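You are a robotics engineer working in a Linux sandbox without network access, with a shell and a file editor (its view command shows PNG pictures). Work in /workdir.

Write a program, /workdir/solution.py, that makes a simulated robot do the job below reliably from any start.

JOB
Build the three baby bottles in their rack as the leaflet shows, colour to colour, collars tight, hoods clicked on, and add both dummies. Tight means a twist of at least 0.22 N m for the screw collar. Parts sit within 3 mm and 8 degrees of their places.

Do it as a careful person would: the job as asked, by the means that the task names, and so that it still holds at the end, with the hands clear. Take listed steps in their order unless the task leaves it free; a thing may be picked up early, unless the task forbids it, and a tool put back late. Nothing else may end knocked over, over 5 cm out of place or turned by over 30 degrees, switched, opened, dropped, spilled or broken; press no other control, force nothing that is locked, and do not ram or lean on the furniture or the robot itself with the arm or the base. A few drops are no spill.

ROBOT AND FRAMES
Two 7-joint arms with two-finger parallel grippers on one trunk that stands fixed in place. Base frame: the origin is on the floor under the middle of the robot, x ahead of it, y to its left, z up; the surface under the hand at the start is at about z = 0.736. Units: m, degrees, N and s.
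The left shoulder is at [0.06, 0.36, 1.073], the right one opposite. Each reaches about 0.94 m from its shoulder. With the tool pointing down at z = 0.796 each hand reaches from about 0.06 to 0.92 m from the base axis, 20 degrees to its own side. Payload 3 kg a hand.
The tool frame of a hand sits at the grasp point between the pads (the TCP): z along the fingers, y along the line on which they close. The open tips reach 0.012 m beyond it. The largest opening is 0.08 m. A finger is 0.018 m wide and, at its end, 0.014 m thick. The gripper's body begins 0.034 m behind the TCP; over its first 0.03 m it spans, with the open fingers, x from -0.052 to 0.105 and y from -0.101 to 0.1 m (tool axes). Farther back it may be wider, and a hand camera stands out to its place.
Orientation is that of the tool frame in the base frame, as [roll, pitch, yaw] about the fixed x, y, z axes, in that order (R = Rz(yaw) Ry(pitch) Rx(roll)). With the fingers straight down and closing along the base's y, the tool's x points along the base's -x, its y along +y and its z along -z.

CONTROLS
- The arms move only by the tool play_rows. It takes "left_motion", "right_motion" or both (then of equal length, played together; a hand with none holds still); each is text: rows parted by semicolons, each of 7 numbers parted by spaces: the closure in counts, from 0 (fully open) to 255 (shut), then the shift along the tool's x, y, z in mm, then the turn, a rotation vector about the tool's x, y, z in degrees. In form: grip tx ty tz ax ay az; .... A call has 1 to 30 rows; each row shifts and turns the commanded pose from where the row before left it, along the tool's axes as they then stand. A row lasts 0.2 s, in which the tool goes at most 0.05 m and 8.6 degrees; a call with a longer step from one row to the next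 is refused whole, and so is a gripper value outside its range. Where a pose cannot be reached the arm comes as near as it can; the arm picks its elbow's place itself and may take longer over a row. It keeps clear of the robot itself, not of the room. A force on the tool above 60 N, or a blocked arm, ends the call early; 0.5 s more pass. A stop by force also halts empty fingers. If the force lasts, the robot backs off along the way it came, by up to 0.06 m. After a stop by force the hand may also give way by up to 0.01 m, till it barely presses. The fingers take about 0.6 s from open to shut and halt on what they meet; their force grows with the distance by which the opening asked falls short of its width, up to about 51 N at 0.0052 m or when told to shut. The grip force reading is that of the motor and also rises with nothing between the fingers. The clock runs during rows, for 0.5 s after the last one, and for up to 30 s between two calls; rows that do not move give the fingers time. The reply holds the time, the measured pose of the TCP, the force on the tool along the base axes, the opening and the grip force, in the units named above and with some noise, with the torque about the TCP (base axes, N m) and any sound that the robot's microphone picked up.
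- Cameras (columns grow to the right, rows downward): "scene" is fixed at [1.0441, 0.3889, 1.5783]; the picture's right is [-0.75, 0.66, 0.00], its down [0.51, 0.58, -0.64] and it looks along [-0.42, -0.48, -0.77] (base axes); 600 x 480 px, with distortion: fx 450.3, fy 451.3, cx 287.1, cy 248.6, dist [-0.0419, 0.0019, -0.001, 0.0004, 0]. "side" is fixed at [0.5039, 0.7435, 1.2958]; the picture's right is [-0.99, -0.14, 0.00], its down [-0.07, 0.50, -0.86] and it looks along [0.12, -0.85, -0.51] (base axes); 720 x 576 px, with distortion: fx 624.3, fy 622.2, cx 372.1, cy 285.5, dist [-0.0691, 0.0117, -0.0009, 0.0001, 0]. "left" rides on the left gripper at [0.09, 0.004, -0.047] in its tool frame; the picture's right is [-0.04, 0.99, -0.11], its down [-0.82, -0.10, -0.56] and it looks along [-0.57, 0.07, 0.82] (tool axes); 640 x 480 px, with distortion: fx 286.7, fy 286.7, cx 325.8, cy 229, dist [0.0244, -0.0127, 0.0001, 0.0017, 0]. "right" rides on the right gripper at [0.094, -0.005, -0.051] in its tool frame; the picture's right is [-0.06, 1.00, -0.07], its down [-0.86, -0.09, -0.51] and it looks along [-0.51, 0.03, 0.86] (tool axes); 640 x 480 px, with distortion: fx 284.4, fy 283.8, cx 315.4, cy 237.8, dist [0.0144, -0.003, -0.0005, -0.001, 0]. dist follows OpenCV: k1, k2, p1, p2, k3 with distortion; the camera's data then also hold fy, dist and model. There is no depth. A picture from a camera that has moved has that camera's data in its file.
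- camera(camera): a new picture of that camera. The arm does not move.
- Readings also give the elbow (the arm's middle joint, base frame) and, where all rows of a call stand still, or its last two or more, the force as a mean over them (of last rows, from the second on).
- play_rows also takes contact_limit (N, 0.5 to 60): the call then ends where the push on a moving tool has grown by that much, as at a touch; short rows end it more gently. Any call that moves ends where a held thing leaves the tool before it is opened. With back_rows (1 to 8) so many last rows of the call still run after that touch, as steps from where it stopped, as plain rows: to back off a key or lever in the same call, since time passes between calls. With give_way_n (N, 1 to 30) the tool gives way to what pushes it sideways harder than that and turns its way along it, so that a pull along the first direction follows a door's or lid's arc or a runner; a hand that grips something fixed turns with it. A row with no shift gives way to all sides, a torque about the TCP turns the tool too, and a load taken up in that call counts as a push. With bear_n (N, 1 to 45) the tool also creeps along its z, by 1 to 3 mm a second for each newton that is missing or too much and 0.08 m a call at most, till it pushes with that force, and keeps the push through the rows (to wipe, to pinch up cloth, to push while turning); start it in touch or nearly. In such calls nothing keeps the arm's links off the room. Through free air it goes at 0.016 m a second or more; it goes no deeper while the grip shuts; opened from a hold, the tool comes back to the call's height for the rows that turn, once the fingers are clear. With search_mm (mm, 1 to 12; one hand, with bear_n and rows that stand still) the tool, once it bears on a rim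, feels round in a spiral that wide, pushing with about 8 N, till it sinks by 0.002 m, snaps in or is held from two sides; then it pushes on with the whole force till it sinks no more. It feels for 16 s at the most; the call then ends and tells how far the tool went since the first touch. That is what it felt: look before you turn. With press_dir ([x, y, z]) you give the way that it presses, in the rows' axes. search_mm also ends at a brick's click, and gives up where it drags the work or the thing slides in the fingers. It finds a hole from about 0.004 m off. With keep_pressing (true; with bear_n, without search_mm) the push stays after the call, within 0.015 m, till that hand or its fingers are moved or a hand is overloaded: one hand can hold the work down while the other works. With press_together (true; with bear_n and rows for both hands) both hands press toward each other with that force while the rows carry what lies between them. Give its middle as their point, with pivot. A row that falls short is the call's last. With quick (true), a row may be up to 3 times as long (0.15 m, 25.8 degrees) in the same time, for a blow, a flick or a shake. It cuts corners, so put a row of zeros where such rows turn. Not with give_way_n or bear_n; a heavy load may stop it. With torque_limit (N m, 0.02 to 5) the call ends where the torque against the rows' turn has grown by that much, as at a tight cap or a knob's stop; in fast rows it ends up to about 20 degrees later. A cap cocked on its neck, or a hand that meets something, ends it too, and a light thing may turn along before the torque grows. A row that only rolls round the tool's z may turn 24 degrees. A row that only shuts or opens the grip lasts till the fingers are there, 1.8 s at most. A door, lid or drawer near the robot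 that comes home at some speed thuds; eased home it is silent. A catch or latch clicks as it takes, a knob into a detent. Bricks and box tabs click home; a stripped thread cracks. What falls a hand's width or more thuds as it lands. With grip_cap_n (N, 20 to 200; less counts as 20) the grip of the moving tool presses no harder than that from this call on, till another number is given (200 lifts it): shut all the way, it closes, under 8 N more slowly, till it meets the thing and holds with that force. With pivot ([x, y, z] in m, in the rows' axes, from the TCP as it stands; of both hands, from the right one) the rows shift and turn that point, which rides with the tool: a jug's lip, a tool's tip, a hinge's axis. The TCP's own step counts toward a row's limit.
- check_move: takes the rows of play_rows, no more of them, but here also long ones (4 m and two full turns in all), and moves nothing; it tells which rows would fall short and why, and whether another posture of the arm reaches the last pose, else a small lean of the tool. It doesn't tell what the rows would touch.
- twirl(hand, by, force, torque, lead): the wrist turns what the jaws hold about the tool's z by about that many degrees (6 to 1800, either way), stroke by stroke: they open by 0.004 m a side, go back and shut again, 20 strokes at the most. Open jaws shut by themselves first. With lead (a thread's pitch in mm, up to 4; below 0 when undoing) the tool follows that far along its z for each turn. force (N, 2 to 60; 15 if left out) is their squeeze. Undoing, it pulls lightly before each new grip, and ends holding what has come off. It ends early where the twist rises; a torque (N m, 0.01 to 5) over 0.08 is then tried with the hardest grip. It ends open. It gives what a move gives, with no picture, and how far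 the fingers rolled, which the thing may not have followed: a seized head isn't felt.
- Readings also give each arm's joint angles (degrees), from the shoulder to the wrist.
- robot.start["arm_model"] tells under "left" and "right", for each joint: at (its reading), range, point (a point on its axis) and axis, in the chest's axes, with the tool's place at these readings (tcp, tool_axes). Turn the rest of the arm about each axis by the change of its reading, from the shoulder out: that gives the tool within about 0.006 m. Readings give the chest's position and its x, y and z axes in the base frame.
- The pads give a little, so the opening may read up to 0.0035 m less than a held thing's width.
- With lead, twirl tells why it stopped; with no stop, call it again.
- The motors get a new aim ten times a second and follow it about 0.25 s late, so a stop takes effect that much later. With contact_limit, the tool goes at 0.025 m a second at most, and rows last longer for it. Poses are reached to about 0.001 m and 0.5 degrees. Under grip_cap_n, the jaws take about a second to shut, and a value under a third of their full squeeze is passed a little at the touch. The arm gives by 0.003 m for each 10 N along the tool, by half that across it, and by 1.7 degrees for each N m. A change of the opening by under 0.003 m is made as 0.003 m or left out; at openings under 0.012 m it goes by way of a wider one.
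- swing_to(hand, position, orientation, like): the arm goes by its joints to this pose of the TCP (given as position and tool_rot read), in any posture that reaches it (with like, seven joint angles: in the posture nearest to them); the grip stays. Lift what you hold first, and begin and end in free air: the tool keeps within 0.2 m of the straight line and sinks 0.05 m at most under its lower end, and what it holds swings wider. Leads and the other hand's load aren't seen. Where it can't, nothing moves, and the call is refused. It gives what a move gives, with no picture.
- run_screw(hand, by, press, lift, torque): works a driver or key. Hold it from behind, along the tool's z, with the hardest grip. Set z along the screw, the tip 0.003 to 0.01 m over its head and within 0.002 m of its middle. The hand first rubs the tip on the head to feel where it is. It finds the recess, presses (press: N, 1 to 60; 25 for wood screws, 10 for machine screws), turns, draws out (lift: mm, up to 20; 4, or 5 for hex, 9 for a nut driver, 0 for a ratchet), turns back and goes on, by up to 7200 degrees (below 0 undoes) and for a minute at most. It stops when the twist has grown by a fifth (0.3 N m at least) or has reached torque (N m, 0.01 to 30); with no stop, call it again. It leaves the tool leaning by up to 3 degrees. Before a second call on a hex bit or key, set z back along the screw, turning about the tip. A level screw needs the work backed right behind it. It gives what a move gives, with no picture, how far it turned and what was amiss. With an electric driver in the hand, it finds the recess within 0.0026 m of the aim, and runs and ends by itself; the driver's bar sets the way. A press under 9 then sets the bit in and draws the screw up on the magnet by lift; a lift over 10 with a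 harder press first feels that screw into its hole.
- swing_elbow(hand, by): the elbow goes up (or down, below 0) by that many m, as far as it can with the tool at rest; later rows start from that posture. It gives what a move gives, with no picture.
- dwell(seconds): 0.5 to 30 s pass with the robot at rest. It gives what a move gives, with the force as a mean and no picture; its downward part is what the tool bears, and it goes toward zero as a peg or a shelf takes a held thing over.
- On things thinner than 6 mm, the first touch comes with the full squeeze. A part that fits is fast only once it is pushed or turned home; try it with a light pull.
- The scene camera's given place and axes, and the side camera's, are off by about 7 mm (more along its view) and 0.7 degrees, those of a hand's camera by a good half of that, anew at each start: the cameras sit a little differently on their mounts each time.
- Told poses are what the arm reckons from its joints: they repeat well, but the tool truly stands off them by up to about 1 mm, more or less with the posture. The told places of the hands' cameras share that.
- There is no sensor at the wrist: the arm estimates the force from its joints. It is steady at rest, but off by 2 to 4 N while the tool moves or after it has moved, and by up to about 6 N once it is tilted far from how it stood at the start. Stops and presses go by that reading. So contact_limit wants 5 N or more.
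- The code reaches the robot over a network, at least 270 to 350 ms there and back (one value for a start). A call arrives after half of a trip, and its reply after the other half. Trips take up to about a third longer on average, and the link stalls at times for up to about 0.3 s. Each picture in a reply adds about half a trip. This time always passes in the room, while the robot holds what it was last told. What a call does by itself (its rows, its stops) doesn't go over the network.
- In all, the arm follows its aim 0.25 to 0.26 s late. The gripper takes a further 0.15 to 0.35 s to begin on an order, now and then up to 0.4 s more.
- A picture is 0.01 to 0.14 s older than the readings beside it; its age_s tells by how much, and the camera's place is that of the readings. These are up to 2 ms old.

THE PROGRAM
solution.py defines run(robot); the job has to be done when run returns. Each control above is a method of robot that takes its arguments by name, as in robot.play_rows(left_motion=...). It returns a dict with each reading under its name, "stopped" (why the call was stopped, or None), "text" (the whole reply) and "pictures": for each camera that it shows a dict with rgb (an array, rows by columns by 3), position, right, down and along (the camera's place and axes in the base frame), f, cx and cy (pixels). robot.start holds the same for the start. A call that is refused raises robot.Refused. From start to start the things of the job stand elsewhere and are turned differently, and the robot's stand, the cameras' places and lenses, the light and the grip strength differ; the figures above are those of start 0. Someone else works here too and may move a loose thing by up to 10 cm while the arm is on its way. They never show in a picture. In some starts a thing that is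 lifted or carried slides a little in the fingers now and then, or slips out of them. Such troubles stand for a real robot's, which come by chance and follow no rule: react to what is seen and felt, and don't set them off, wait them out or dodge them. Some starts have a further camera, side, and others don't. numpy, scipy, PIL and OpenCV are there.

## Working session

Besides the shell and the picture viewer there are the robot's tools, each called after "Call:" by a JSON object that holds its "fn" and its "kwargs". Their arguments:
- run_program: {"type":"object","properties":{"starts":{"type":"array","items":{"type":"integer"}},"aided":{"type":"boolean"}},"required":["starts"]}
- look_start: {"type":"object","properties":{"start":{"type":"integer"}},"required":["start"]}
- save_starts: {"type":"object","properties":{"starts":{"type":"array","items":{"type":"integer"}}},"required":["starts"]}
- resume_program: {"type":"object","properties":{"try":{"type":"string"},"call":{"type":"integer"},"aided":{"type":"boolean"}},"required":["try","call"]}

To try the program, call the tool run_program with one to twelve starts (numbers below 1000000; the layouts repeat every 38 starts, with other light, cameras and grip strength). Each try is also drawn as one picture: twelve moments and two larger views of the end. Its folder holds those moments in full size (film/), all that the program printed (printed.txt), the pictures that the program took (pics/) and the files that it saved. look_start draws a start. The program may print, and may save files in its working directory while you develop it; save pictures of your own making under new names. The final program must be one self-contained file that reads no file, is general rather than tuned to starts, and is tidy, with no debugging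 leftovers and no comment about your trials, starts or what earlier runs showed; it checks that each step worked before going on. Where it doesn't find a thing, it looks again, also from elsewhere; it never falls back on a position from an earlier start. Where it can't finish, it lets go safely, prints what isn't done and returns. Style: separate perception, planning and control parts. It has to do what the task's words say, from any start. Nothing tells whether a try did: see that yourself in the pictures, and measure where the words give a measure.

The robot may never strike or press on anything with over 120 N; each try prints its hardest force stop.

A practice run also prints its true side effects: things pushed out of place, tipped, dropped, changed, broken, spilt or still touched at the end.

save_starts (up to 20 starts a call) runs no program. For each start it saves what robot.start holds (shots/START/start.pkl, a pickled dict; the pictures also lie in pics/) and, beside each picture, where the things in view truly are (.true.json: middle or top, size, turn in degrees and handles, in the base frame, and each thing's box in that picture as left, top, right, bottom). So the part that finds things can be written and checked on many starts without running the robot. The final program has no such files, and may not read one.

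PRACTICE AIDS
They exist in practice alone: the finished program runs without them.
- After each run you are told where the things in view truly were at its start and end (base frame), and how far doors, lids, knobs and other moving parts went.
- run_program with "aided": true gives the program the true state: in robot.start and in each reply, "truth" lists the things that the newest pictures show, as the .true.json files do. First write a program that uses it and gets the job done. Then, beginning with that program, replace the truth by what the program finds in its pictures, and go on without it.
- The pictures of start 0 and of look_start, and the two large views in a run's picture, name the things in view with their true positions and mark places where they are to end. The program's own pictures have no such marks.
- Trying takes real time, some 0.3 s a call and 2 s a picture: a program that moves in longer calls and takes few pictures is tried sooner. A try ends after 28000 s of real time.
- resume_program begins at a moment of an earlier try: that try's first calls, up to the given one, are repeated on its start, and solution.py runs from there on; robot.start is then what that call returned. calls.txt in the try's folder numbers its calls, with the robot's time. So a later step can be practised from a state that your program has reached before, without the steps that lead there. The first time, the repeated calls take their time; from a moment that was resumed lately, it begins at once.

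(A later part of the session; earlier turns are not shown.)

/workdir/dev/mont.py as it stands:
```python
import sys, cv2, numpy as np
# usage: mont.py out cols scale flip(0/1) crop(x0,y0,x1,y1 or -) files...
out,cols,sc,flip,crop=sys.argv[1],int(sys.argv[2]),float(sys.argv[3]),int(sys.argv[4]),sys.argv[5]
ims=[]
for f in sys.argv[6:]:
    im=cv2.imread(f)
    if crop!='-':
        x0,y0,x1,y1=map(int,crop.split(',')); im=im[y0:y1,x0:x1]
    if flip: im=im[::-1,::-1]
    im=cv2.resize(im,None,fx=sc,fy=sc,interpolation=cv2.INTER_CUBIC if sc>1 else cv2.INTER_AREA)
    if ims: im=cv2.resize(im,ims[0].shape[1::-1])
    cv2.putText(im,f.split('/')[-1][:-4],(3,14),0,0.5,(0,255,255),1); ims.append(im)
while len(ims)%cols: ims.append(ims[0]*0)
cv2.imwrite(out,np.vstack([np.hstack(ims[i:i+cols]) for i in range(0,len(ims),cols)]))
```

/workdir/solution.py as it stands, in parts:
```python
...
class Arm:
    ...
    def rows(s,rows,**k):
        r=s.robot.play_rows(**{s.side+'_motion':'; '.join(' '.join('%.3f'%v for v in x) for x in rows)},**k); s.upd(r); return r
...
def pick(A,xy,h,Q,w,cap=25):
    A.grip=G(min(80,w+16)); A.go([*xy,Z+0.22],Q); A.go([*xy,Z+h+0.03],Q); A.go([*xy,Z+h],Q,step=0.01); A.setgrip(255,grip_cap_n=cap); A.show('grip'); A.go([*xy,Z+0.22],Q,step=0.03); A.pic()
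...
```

```bash
mkdir -p /workdir/src && cd /workdir/src && cat > p0_head.py <<'E'
"""Builds three baby bottles in their rack and adds both dummies.

Lengths are in mm, angles in degrees and poses are 4 x 4 matrices in the base frame.
The file runs from shapes over perception, planning and control to the job itself.
"""
import itertools
from dataclasses import dataclass, field, replace

import cv2
import numpy as np
from scipy import ndimage
from scipy.spatial.transform import Rotation


class Setback(Exception):
    """A step did not work out; the job looks again and tries anew."""


# ----------------------------------------------------------------------------------------------
# Geometry (all of it also takes stacks of poses)
# ----------------------------------------------------------------------------------------------

def norm(vectors):
    return np.linalg.norm(vectors, axis=-1)


def unit(vectors):
    return vectors / (norm(vectors)[..., None] + 1e-12)


def frame(position=(0, 0, 0), rotation=np.eye(3)):
    position, rotation = np.asarray(position, float), np.asarray(rotation, float)
    pose = np.zeros(np.broadcast_shapes(position.shape[:-1], rotation.shape[:-2]) + (4, 4))
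    pose[..., :3, :3], pose[..., :3, 3], pose[..., 3, 3] = rotation, position, 1
    return pose


def shift(x=0, y=0, z=0):
    return frame(np.stack(np.broadcast_arrays(x, y, z), -1))


def rotation(vector):
    return Rotation.from_rotvec(vector, degrees=True).as_matrix()


def turn(axis, angle):
    return frame(rotation=rotation(np.multiply.outer(angle, np.eye(3)["xyz".index(axis)])))


def motion(step):
    """The pose change given by a shift and a rotation vector."""
    return frame(step[..., :3], rotation(step[..., 3:]))


def step_between(start, end):
    """The shift and rotation vector, in the axes of start, that lead to end."""
    change = np.linalg.inv(start) @ end
    return np.concatenate([change[..., :3, 3], Rotation.from_matrix(change[..., :3, :3]).as_rotvec(degrees=True)], -1)


def apply(pose, points):
    return np.asarray(points, float) @ np.swapaxes(pose[..., :3, :3], -1, -2) + pose[..., None, :3, 3]


def squared_up(axes):
    left, _, right = np.linalg.svd(axes)
    return left @ right


def tilt_of(pose):
    return np.degrees(np.arccos(np.clip(pose[..., 2, 2], -1, 1)))


def combinations(*values):
    return np.array(list(itertools.product(*values)), float).T


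DOWN = frame(rotation=np.diag([-1, 1, -1]))
E
cat > p2a_arm.py <<'E'


class Arm:
    """Kinematics of one arm, with its elbow kept upright."""

    def __init__(self, start, side):
        model = start["arm_model"][side]
        chest = frame(1000 * np.array(start["chest position"]), squared_up(np.array(start["chest axes"]).T))
        self.at = np.array(model["at"])
        self.points = apply(chest, 1000 * np.array(model["point"]))
        self.axes = unit(np.array(model["axis"]) @ chest[:3, :3].T)
        self.tool = chest @ frame(1000 * np.array(model["tcp"]), squared_up(np.array(model["tool_axes"]).T))
        self.shoulder = self.points[0]
        self.low, self.high = np.array(model["range"]).T + [[15], [-15]]
        self.low[3], self.low[5] = 42, 14  # a straight elbow or wrist makes the arm swing about

    def forward(self, joints):
        """Tool poses, joint points and joint axes for rows of joint angles."""
        link, points, axes = frame(np.zeros((len(joints), 3))), [], []
        for point, axis, angle in zip(self.points, self.axes, (joints - self.at).T):
            points.append(link[:, :3, :3] @ point + link[:, :3, 3])
            axes.append(link[:, :3, :3] @ axis)
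            spin = rotation(angle[:, None] * axis)
            link = link @ frame(point - spin @ point, spin)
        return link @ self.tool, np.stack(points, 1), np.stack(axes, 1)

    def solve(self, poses):
        """Joint angles for the poses, and by how many degrees they keep off the limits."""
        out = poses[:, :3, 3] - 200 * poses[:, :3, 2] - self.shoulder
        joints = np.tile([0.0, 20, 0, 100, 0, 60, -45], (len(poses), 1))
        joints[:, 0] = np.degrees(np.arctan2(out[:, 1], out[:, 0])) * self.axes[0, 2]
        for _ in range(20):
            tool, points, axes = self.forward(joints)
            twist = Rotation.from_matrix(poses[:, :3, :3] @ tool[:, :3, :3].transpose(0, 2, 1)).as_rotvec()
            error = np.hstack([(poses[:, :3, 3] - tool[:, :3, 3]) / 200, twist])
            slopes = np.concatenate([np.cross(axes, tool[:, None, :3, 3] - points) / 200, axes], 2)
            slopes[:, 2] = 0
            damped = slopes.transpose(0, 2, 1) @ slopes + 1e-3 * np.eye(6)
            joints += np.degrees(slopes @ np.linalg.solve(damped, error[..., None]))[..., 0].clip(-30, 30)
            joints[:, 6] = (joints[:, 6] + 225) % 360 - 225
            joints[:, [3, 5]] = np.maximum(joints[:, [3, 5]], self.low[[3, 5]] - 8)
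        spare = np.minimum(joints - self.low, self.high - joints).min(1)
        return joints, np.where(norm(error) < 0.003, spare, -90)
E
cat > ../dev/e7.py <<'E'

import pickle
def line(a,b,mm=48,deg=8.3):
    s=step_between(a,b); n=int(np.ceil(max(norm(s[:3])/mm,norm(s[3:])/deg,1e-6)))
    return a@motion(np.arange(1,n+1)[:,None]/n*s)
class H:
    def __init__(s,robot,side):
        s.robot=robot; s.side=side; s.arm=Arm(robot.start,side); s.read(robot.start); p=robot.start['pictures'][side]
        s.mount=np.linalg.inv(s.arm.tool)@frame(1000*p['position'],squared_up(np.array([p['right'],p['down'],p['along']]).T))
    def read(s,r):
        s.pose=frame(1000*np.array(r[s.side+'_position']),Rotation.from_euler('xyz',r[s.side+'_tool_rot'],degrees=True).as_matrix()); s.q=np.array(r[s.side+'_joint angles'])
    def play(s,P):
        P=np.concatenate([line(a,b) for a,b in zip([s.pose,*P],P)]); rows=step_between(np.array([s.pose,*P[:-1]]),P)
        for i in range(0,len(rows),30):
            r=s.robot.play_rows(**{s.side+'_motion':'; '.join('0 '+' '.join('%.3f'%v for v in x) for x in rows[i:i+30])}); s.read(r)
            if r['stopped'] or 'reach' in r['text']: print('!!',r['stopped'],r['text'][-200:])
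        e=step_between(P[-1],s.pose); q=s.arm.solve(P[-1:])[0][0]; QS.append((s.side,q,s.q,e,len(rows)))
    def travel(s,T):
        q,_=s.arm.solve(np.array([s.pose,T]))
        for n in range(1,90):
            P=s.arm.forward(np.linspace(q[0],q[1],n+1))[0]; d=step_between(P[:-1],P[1:])
            if norm(d[:,:3]).max()<47 and norm(d[:,3:]).max()<8.2: break
        P[-1]=T; s.play(P[1:])
    def pic(s,tag):
        r=s.robot.camera(camera=s.side); LOG.append((s.side,tag,r['pictures'][s.side],r.get('truth')))
LOG=[];QS=[]
def run(robot):
    hs=[H(robot,'left'),H(robot,'right')]; mid=(hs[0].pose[1,3]+hs[1].pose[1,3])/2
    rack=[t for t in robot.start['truth'] if 'rack' in t['name']]
    for h,sg in zip(hs,(1,-1)):
        h.home=frame(h.arm.shoulder+[330,0,120])@DOWN
        h.play([shift(z=max(5,1060-h.pose[2,3]))@h.pose])
    hs[1].travel(hs[1].home)
    for h,sg in zip(hs,(1,-1)):
        for x,y,yaw in ((400,110,0),(400,370,0),(630,370,0),(630,110,0)):
            R=turn('z',yaw)@DOWN@turn('y',22); T=frame(np.array([x,mid+30+sg*y,1140])-(R@h.mount)[:3,3])@R
            for k in range(20):
                if h.arm.solve(T[None])[1][0]>0: break
                T=frame((h.arm.shoulder-T[:3,3])*[.03,.03,0])@T
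            h.travel(T); h.pic('survey'); rack+=[t for t in LOG[-1][3] if 'rack' in t['name']]
        c=1000*np.array(rack[0]['centre'])
        yaw,pitch,dist,off=combinations(range(0,360,20),(-20,0,20),(260,330,400),(0,-.25))
        R=turn('z',yaw)@DOWN@turn('y',pitch); C=R@h.mount
        T=frame(c-dist[:,None]*(C[:,:3,2]+off[:,None]*C[:,:3,1])-C[:,:3,3])@R
        q,sp=h.arm.solve(T); ok=(sp>3)&((T[:,2,3]>1030)|(T[:,0,3]<620))&(T[:,0,3]<780)&(T[:,2,3]>900)&(sg*T[:,1,3]>-150)
        T,q,dist=T[ok],q[ok],dist[ok]; F=T[:,:3,:3].reshape(-1,9)*np.tile([1,1,3],3); pick=[np.argmin(dist)]
        for k in range(4): pick.append(np.argmax(norm(F[:,None]-F[pick]).min(1)/dist))
        for i in sorted(pick,key=lambda i:-q[i,6]): h.travel(T[i]); h.pic('rack')
        if sg>0: h.travel(h.home)
    st={k:v for k,v in robot.start.items()}
    pickle.dump((st,LOG,QS),open('log.pkl','wb'))
E
cat p0_head.py p2a_arm.py ../dev/e7.py > ../solution.py; cd ..; python3 - <<'E'
import pickle,time
from solution import *
np.set_printoptions(precision=2,suppress=True,linewidth=200)
s=pickle.load(open('shots/0/start.pkl','rb'))
for side in('left','right'):
    a=Arm(s,side); print(a.solve(a.tool[None]),a.at)
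    T=frame(a.shoulder+[330,0,120])@DOWN; print(a.solve(T[None]))
    T=shift(500,0,1050)@DOWN@turn('y',22); print(T[:3,2],a.solve(T[None]))
yaw,r=combinations(range(0,360,10),range(300,900,20)); t=time.time(); q,sp=a.solve(shift(60+r,-360,860)@turn('z',yaw)@DOWN); print(time.time()-t,len(q)); print(sp.reshape(36,-1)[0],sp.reshape(36,-1)[:,10])
E
```

```text
(array([[ 20.15,   8.02,   0.  , 106.6 ,  -0.02,  65.32,  20.16]]), array([51.32])) [ 16.4    8.04   3.95 106.6   -0.63  65.32  20.58]
(array([[  0.02, -41.78,   0.  , 138.59,  -0.  ,  83.19,  -0.  ]]), array([20.41]))
[-0.37  0.   -0.93] (array([[35.04, 15.47,  0.  , 99.24, 12.49, 83.75, 31.62]]), array([57.24]))
(array([[ -0.81,  -1.78,   0.  , 124.66,  -0.01,  57.17,  -0.9 ]]), array([34.34])) [ -0.61  -1.78  -0.2  124.66  -0.02  57.17  -0.89]
(array([[ -0.01, -41.79,   0.  , 138.6 ,  -0.01,  83.19,   0.  ]]), array([20.4]))
[-0.37  0.   -0.93] (array([[35.  , 15.43,  0.  , 99.31, 12.48, 83.73, 31.62]]), array([57.31]))
0.09331870079040527 1080
[-15.12 -11.61  -8.09  -4.56  -1.     2.6    6.24   9.93  12.47  13.8   15.22  16.72  18.29  19.96  21.71  23.56  25.51  27.57  29.78  32.14  34.71  37.52  35.03  26.82  16.68   1.38 -90.   -90.
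 -90.   -90.  ] [ 15.22  15.22  15.22  15.22  15.22  15.22  15.22  15.22  15.22  15.22  15.22  15.22  15.22  15.22  15.22  15.22  15.22  15.22  13.99   3.99  -6.01 -16.01 -26.01 -25.99 -15.98  -5.98   4.02  14.02
  15.22  15.22  15.22  15.22  15.22  15.22  15.22  15.22]
```

Call:
{"fn": "run_program", "kwargs": {"starts": [0,42,32], "aided": true}}

```text
start 0: the program ran to its end; ended at 67 s after 40 calls; force stops 0; side effects: none; picture: runs/015_start0/film.png
truly, at the start (base frame, m): bottle rack middle [0.717, -0.033, 0.754], turned -124.0 degrees; baby bottle middle [0.643, 0.313, 0.788], turned -97.0 degrees; air vent middle [0.76, -0.448, 0.766], turned -80.0 degrees; bottle teat middle [0.808, 0.25, 0.754], turned -89.0 degrees; baby bottle middle [0.844, 0.171, 0.788], turned -22.0 degrees; air vent middle [0.47, -0.152, 0.766], turned 136.0 degrees; bottle teat middle [0.6, 0.147, 0.754], turned -129.0 degrees; baby bottle middle [0.53, 0.232, 0.788], turned -140.0 degrees; air vent middle [0.493, -0.406, 0.766], turned -17.0 degrees; bottle teat middle [0.466, -0.031, 0.754], turned 137.0 degrees; baby dummy middle [0.827, -0.481, 0.757], turned -109.0 degrees; baby dummy middle [0.638, -0.545, 0.757], turned 145.0 degrees; screw collar middle [0.551, -0.016, 0.748], turned -108.0 degrees; bottle hood middle [0.442, -0.29, 0.756], turned -34.0 degrees; screw collar middle [0.503, -0.333, 0.748], turned -106.0 degrees; bottle hood middle [0.466, 0.036, 0.756], turned 176.0 degrees
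truly, at the end (base frame, m): bottle rack middle [0.717, -0.033, 0.754], turned -124.0 degrees; baby bottle middle [0.643, 0.313, 0.788], turned -97.0 degrees; air vent middle [0.76, -0.448, 0.766], turned -80.0 degrees; bottle teat middle [0.808, 0.25, 0.754], turned -89.0 degrees; baby bottle middle [0.844, 0.171, 0.788], turned -22.0 degrees; air vent middle [0.47, -0.152, 0.766], turned 136.0 degrees; bottle teat middle [0.6, 0.147, 0.754], turned -129.0 degrees; baby bottle middle [0.53, 0.232, 0.788], turned -140.0 degrees; air vent middle [0.493, -0.406, 0.766], turned -17.0 degrees; bottle teat middle [0.466, -0.031, 0.754], turned 137.0 degrees; baby dummy middle [0.827, -0.481, 0.757], turned -109.0 degrees; baby dummy middle [0.638, -0.545, 0.757], turned 145.0 degrees; screw collar middle [0.551, -0.016, 0.748], turned -108.0 degrees; bottle hood middle [0.442, -0.29, 0.756], turned -34.0 degrees; screw collar middle [0.503, -0.333, 0.748], turned -106.0 degrees; bottle hood middle [0.466, 0.036, 0.756], turned 176.0 degrees

start 42: the program ran to its end; ended at 71 s after 40 calls; force stops 0; side effects: none; picture: runs/015_start42/film.png
truly, at the start (base frame, m): bottle rack middle [0.664, 0.033, 0.755], turned -85.0 degrees; baby bottle middle [0.621, 0.406, 0.791], turned -125.0 degrees; air vent middle [0.935, -0.282, 0.768], turned -165.0 degrees; bottle teat middle [0.715, 0.464, 0.756], turned 102.0 degrees; baby bottle middle [0.705, 0.258, 0.791], turned 92.0 degrees; air vent middle [0.642, -0.345, 0.768], turned 107.0 degrees; bottle teat middle [0.554, 0.228, 0.756], turned 122.0 degrees; baby bottle middle [0.795, 0.221, 0.791], turned 146.0 degrees; air vent middle [0.699, -0.165, 0.768], turned 55.0 degrees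; bottle teat middle [0.707, 0.534, 0.756], turned 32.0 degrees; baby dummy middle [0.867, -0.349, 0.756], turned 61.0 degrees; baby dummy middle [0.732, -0.452, 0.759], turned -157.0 degrees; screw collar middle [0.799, -0.031, 0.75], turned -165.0 degrees; bottle hood middle [0.457, -0.108, 0.757], turned -105.0 degrees; screw collar middle [0.582, -0.438, 0.75], turned 149.0 degrees; bottle hood middle [0.516, 0.078, 0.757], turned -50.0 degrees
truly, at the end (base frame, m): bottle rack middle [0.664, 0.033, 0.755], turned -85.0 degrees; baby bottle middle [0.621, 0.406, 0.791], turned -125.0 degrees; air vent middle [0.935, -0.282, 0.768], turned -165.0 degrees; bottle teat middle [0.715, 0.464, 0.756], turned 102.0 degrees; baby bottle middle [0.705, 0.258, 0.791], turned 92.0 degrees; air vent middle [0.642, -0.345, 0.768], turned 107.0 degrees; bottle teat middle [0.554, 0.228, 0.756], turned 122.0 degrees; baby bottle middle [0.795, 0.221, 0.791], turned 146.0 degrees; air vent middle [0.699, -0.165, 0.768], turned 55.0 degrees; bottle teat middle [0.707, 0.534, 0.756], turned 32.0 degrees; baby dummy middle [0.867, -0.349, 0.756], turned 61.0 degrees; baby dummy middle [0.732, -0.452, 0.759], turned -157.0 degrees; screw collar middle [0.799, -0.031, 0.75], turned -165.0 degrees; bottle hood middle [0.457, -0.108, 0.757], turned -105.0 degrees; screw collar middle [0.582, -0.438, 0.75], turned 149.0 degrees; bottle hood middle [0.516, 0.078, 0.757], turned -50.0 degrees

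start 32: the program ran to its end; ended at 67 s after 40 calls; force stops 0; side effects: none; picture: runs/015_start32/film.png
truly, at the start (base frame, m): bottle rack middle [0.479, 0.283, 0.757], turned -77.0 degrees; baby bottle middle [0.326, 0.526, 0.794], turned -36.0 degrees; air vent middle [0.49, 0.031, 0.77], turned -134.0 degrees; bottle teat middle [0.632, 0.297, 0.758], turned 100.0 degrees; baby bottle middle [0.584, 0.776, 0.794], turned 34.0 degrees; air vent middle [0.767, -0.031, 0.77], turned 176.0 degrees; bottle teat middle [0.594, 0.019, 0.758], turned -53.0 degrees; baby bottle middle [0.603, 0.405, 0.794], turned 44.0 degrees; air vent middle [0.83, 0.005, 0.776], turned -147.0 degrees; bottle teat middle [0.728, 0.312, 0.758], turned 134.0 degrees; baby dummy middle [0.603, 0.118, 0.761], turned -162.0 degrees; baby dummy middle [0.678, -0.025, 0.761], turned 172.0 degrees; screw collar middle [0.564, 0.471, 0.751], turned -15.0 degrees; bottle hood middle [0.89, 0.177, 0.759], turned 92.0 degrees; screw collar middle [0.381, 0.747, 0.751], turned -107.0 degrees; bottle hood middle [0.631, -0.099, 0.759], turned -142.0 degrees
truly, at the end (base frame, m): bottle rack middle [0.479, 0.283, 0.757], turned -77.0 degrees; baby bottle middle [0.326, 0.526, 0.794], turned -36.0 degrees; air vent middle [0.49, 0.031, 0.77], turned -134.0 degrees; bottle teat middle [0.632, 0.297, 0.758], turned 100.0 degrees; baby bottle middle [0.584, 0.776, 0.794], turned 34.0 degrees; air vent middle [0.767, -0.031, 0.77], turned 176.0 degrees; bottle teat middle [0.594, 0.019, 0.758], turned -53.0 degrees; baby bottle middle [0.603, 0.405, 0.794], turned 44.0 degrees; air vent middle [0.83, 0.005, 0.776], turned -147.0 degrees; bottle teat middle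 [0.728, 0.312, 0.758], turned 134.0 degrees; baby dummy middle [0.603, 0.118, 0.761], turned -162.0 degrees; baby dummy middle [0.678, -0.025, 0.761], turned 172.0 degrees; screw collar middle [0.564, 0.471, 0.751], turned -15.0 degrees; bottle hood middle [0.89, 0.177, 0.759], turned 92.0 degrees; screw collar middle [0.381, 0.747, 0.751], turned -107.0 degrees; bottle hood middle [0.631, -0.099, 0.759], turned -142.0 degrees
```

```bash
ls /workdir/runs
```

```text
002_start1
004_start0
005_start0
007_start0
008_start0
009_start0
010_start0
011_start0
012_start0
013_start0
014_start0
015_start0
015_start32
015_start42
```

```bash
cd /workdir; ls -l --time-style=full-iso runs/015_start*/log.pkl runs/015_start*/calls.txt; df -h . | tail -1; du -sh runs/015_start0; python3 - <<'E'
import pickle,numpy as np
np.set_printoptions(precision=1,suppress=True,linewidth=200)
st,L,Q=pickle.load(open('runs/015_start0/log.pkl','rb'))
for s,q,qm,e,n in Q: print(s[0],q.round(),(qm-q).round(),e,n)
E
python3 dev/mont.py pics/m.png 4 0.7 1 - $(ls runs/015_start42/pics/*.png | grep -v 000_ | head -16)
```

```text
-rw-r--r-- 1 agent agent      730 1970-01-01 00:00:00.000000000 +0000 runs/015_start0/calls.txt
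-rw-r--r-- 1 agent agent 20603483 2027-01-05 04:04:49.001213018 +0000 runs/015_start0/log.pkl
-rw-r--r-- 1 agent agent      732 1970-01-01 00:00:00.000000000 +0000 runs/015_start32/calls.txt
-rw-r--r-- 1 agent agent 20603478 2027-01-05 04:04:43.317212746 +0000 runs/015_start32/log.pkl
-rw-r--r-- 1 agent agent      730 1970-01-01 00:00:00.000000000 +0000 runs/015_start42/calls.txt
-rw-r--r-- 1 agent agent 20603479 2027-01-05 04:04:53.177213218 +0000 runs/015_start42/log.pkl
/dev/vda        252G  2.0G   80G   3% /
35M	runs/015_start0
l [ 20.   8.   0. 106.  -0.  66.  20.] [-4. -0.  4. -0. -1.  0.  0.] [-0.   0.  -0.2  0.   0.   0. ] 1
r [ -1.  -3.   0. 123.  -0.  59.  -1.] [ 0. -0. -0.  0.  0.  0.  0.] [-0.1 -0.2  0.1  0.  -0.   0. ] 1
r [ -0. -42.   0. 139.  -0.  83.   0.] [-0. -0.  0.  0.  0. -0. -0.] [ 0.2 -0.1 -0.3 -0.  -0.2 -0.1] 6
l [ 35.   7.   0. 109.  12.  83.  31.] [-11.  -0.  12.   0.  -1.  -0.   1.] [ 0.2 -0.  -0.3 -0.  -0.2  0.1] 5
l [  8.  -9.   0. 128.   3.  83.   7.] [ 1. -0. -1.  0.  0. -0. -0.] [0.2 0.3 0.7 0.2 0.1 0.2] 6
l [ 6. 33.  0. 70.  2. 99.  6.] [ 1.  0. -2. -0.  1.  0. -0.] [ 0.5  0.7 -0.  -0.1  0.2 -0.3] 6
l [ 25.  41.   0.  58.   9. 102.  25.] [-2. -0.  4.  0. -3. -1.  2.] [-0.8 -0.5  1.  -0.2 -0.3 -0.4] 6
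l [ 42.  21.   0. 116. -27.  30.  64.] [ 3. -0. -3.  1.  2. -1. -2.] [ 0.2  0.9 -1.5  0.4  0.1  0.2] 8
l [ 25.  16.   0. 125.  28.  25. -59.] [-26.   2.  26.   1. -16.  -2.  11.] [-0.1 -0.6 -0.1 -0.   0.1  0.2] 8
l [ 34.  41.   0.  58. -18.  89. -64.] [ -9.   2.  16.  -1. -10.   3.   4.] [-0.8  0.5  0.5  0.4 -0.1 -0.2] 9
l [  13.   44.    0.   56.   19.   86. -110.] [-16.   3.  30.   0. -21.  -2.   8.] [ 1.1  0.4 -0.4 -0.   0.1  0.2] 6
l [  29.   36.    0.   74.   -4.   51. -169.] [-23.   5.  34.  -2. -27.   5.  13.] [ 0.   0.9 -0.9  0.2 -0.1 -0.2] 12
l [  0. -42.   0. 139.  -0.  83.  -0.] [-27.  -3.  19.  -0.  14.   2. -15.] [-1.5  2.   2.1  0.4 -0.1  0.1] 25
r [ 20.  -4.   0. 123.   8.  82.  18.] [-13.  -0.  12.  -0.   1.   0.  -1.] [ 0.2 -1.5 -0.4 -0.   0.2  0.1] 6
r [-10.  -8.   0. 128.  -4.  83.  -8.] [ 3. -0. -3.  0. -0. -0.  1.] [-0.6  2.8  1.3 -0.  -0.1  0.1] 6
r [-6. 34.  0. 69. -2. 99. -6.] [ 1.  0. -2. -0.  1.  0. -0.] [-0.2 -0.7  0.4 -0.1  0.1  0.1] 6
r [ 14.  39.   0.  61.   5. 101.  14.] [-3.  0.  5.  0. -3.  0.  1.] [ 0.8 -1.1  0.4  0.4  0.1 -0.2] 6
r [22. 31.  0. 77. 21. 69. 95.] [ 1. -0. -1. -0.  1. -0. -0.] [ 0.4  0.5 -1.  -0.2  0.3  0.2] 11
r [ 33.  13.   0. 127. -26.  26.  55.] [ 2. -0. -2.  0. -0. -1. -0.] [ 1.2 -0.   0.3  0.  -0.4 -0.5] 13
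r [ 21.  18.   0.  97.  -0.  64. -39.] [-7.  0.  8. -0. -2.  1.  1.] [ 0.8 -0.6 -0.  -0.5  0.1  0. ] 10
r [  25.   46.    0.   46.    0.   88. -115.] [ -9.   1.  18.  -0. -13.   1.   4.] [ 0.5  0.3  1.  -0.1 -0.   0.2] 10
r [  27.   24.    0.   92.   -4.   44. -171.] [-24.   3.  29.  -1. -18.   2.  10.] [ 1.4 -0.9  0.4  0.   0.2  0.2] 8
```

View /workdir/pics/m.png

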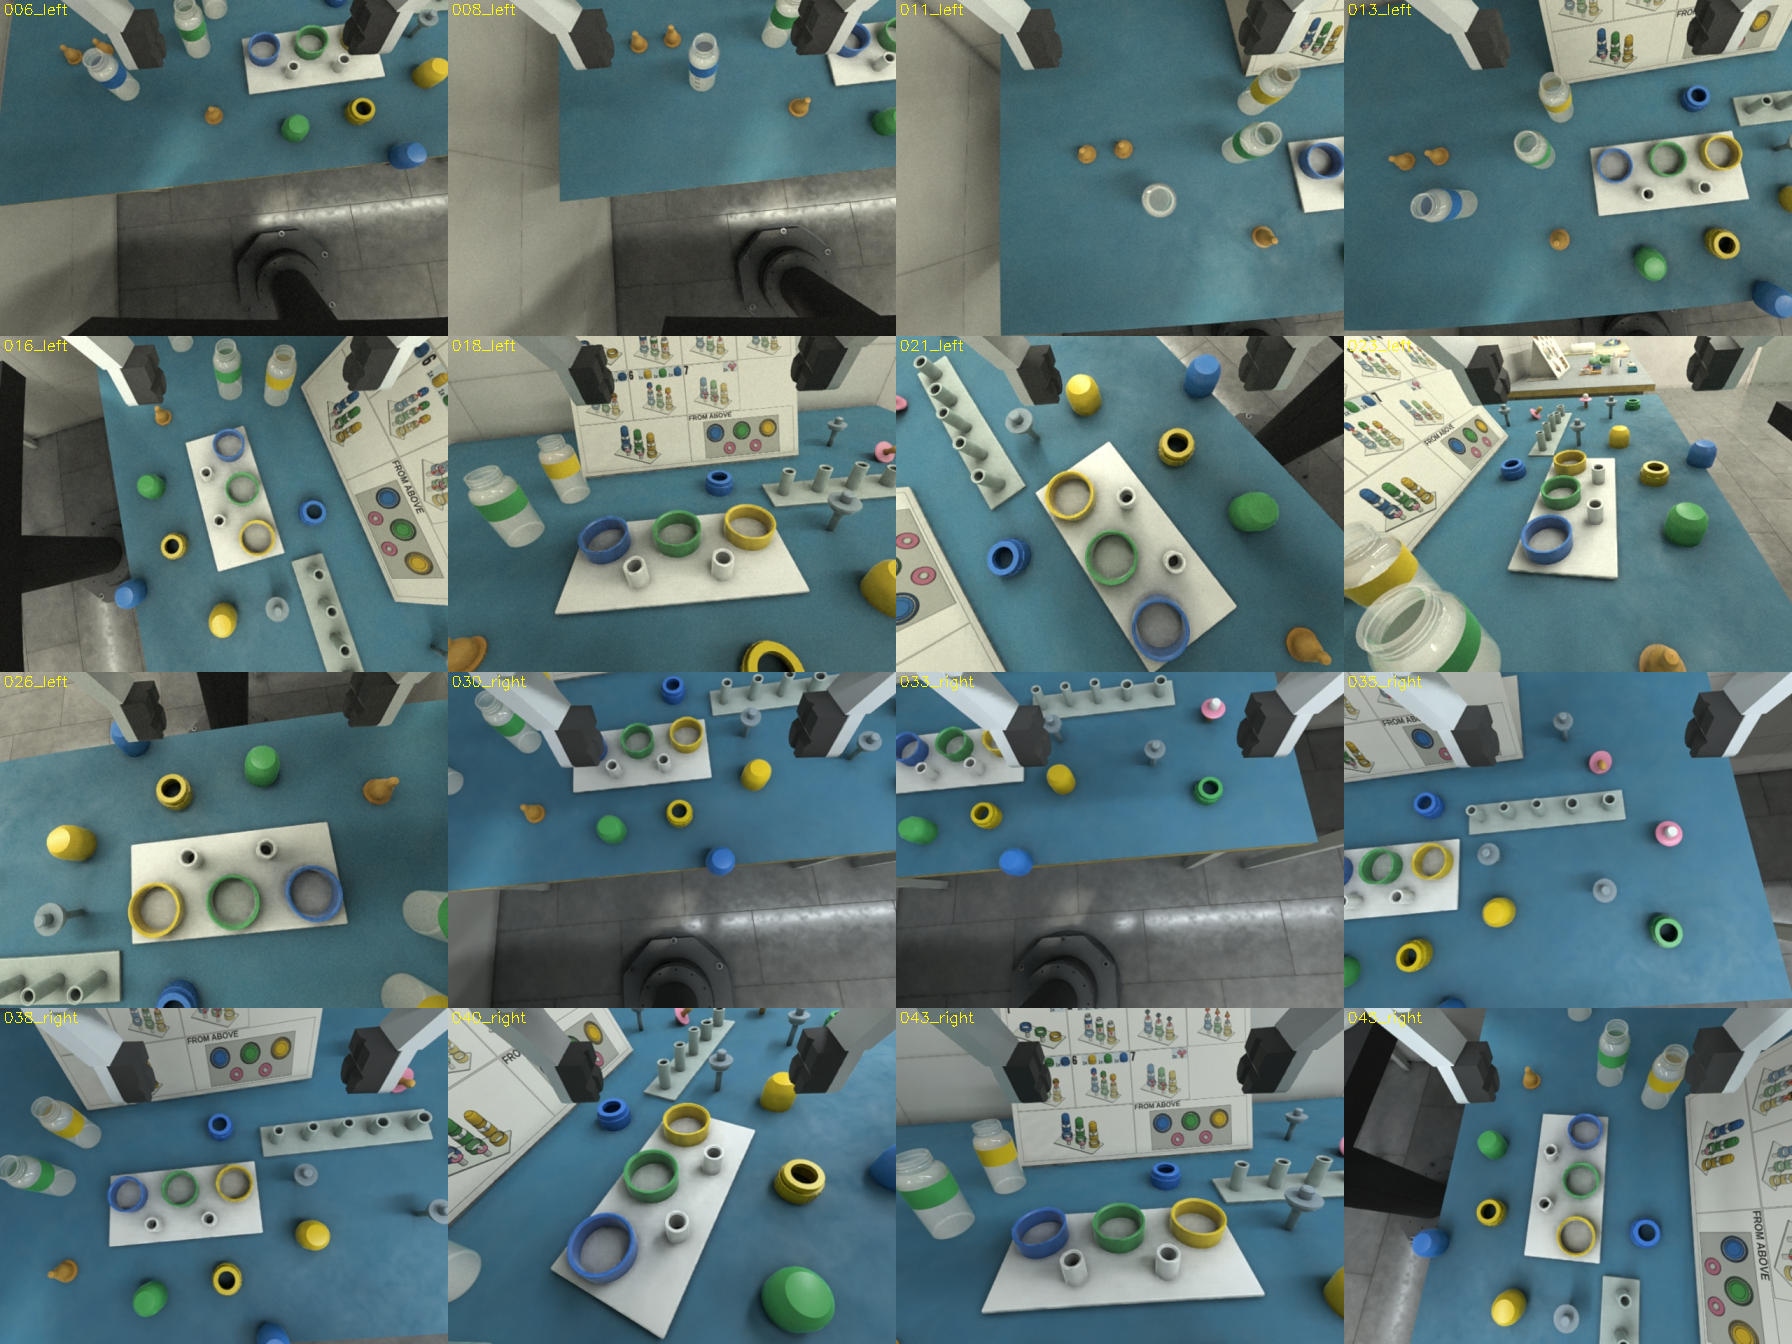

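```bash
cd /workdir; python3 - <<'E'
s=open('dev/e7.py').read()
s=s.replace("for x,y,yaw in ((400,110,0),(400,370,0),(630,370,0),(630,110,0)):","for x,y,yaw,pt in ((450,90,0,20),(460,360,-20,20),(620,330,-95,30),(770,360,-150,32),(720,110,-170,32)):")
s=s.replace("R=turn('z',yaw)@DOWN@turn('y',22)","R=turn('z',sg*yaw)@DOWN@turn('y',pt)").replace("1140]","1150]")
open('dev/e7.py','w').write(s)
E
cat src/p0_head.py src/p2a_arm.py dev/e7.py > solution.py
```

```text
(no output)
```

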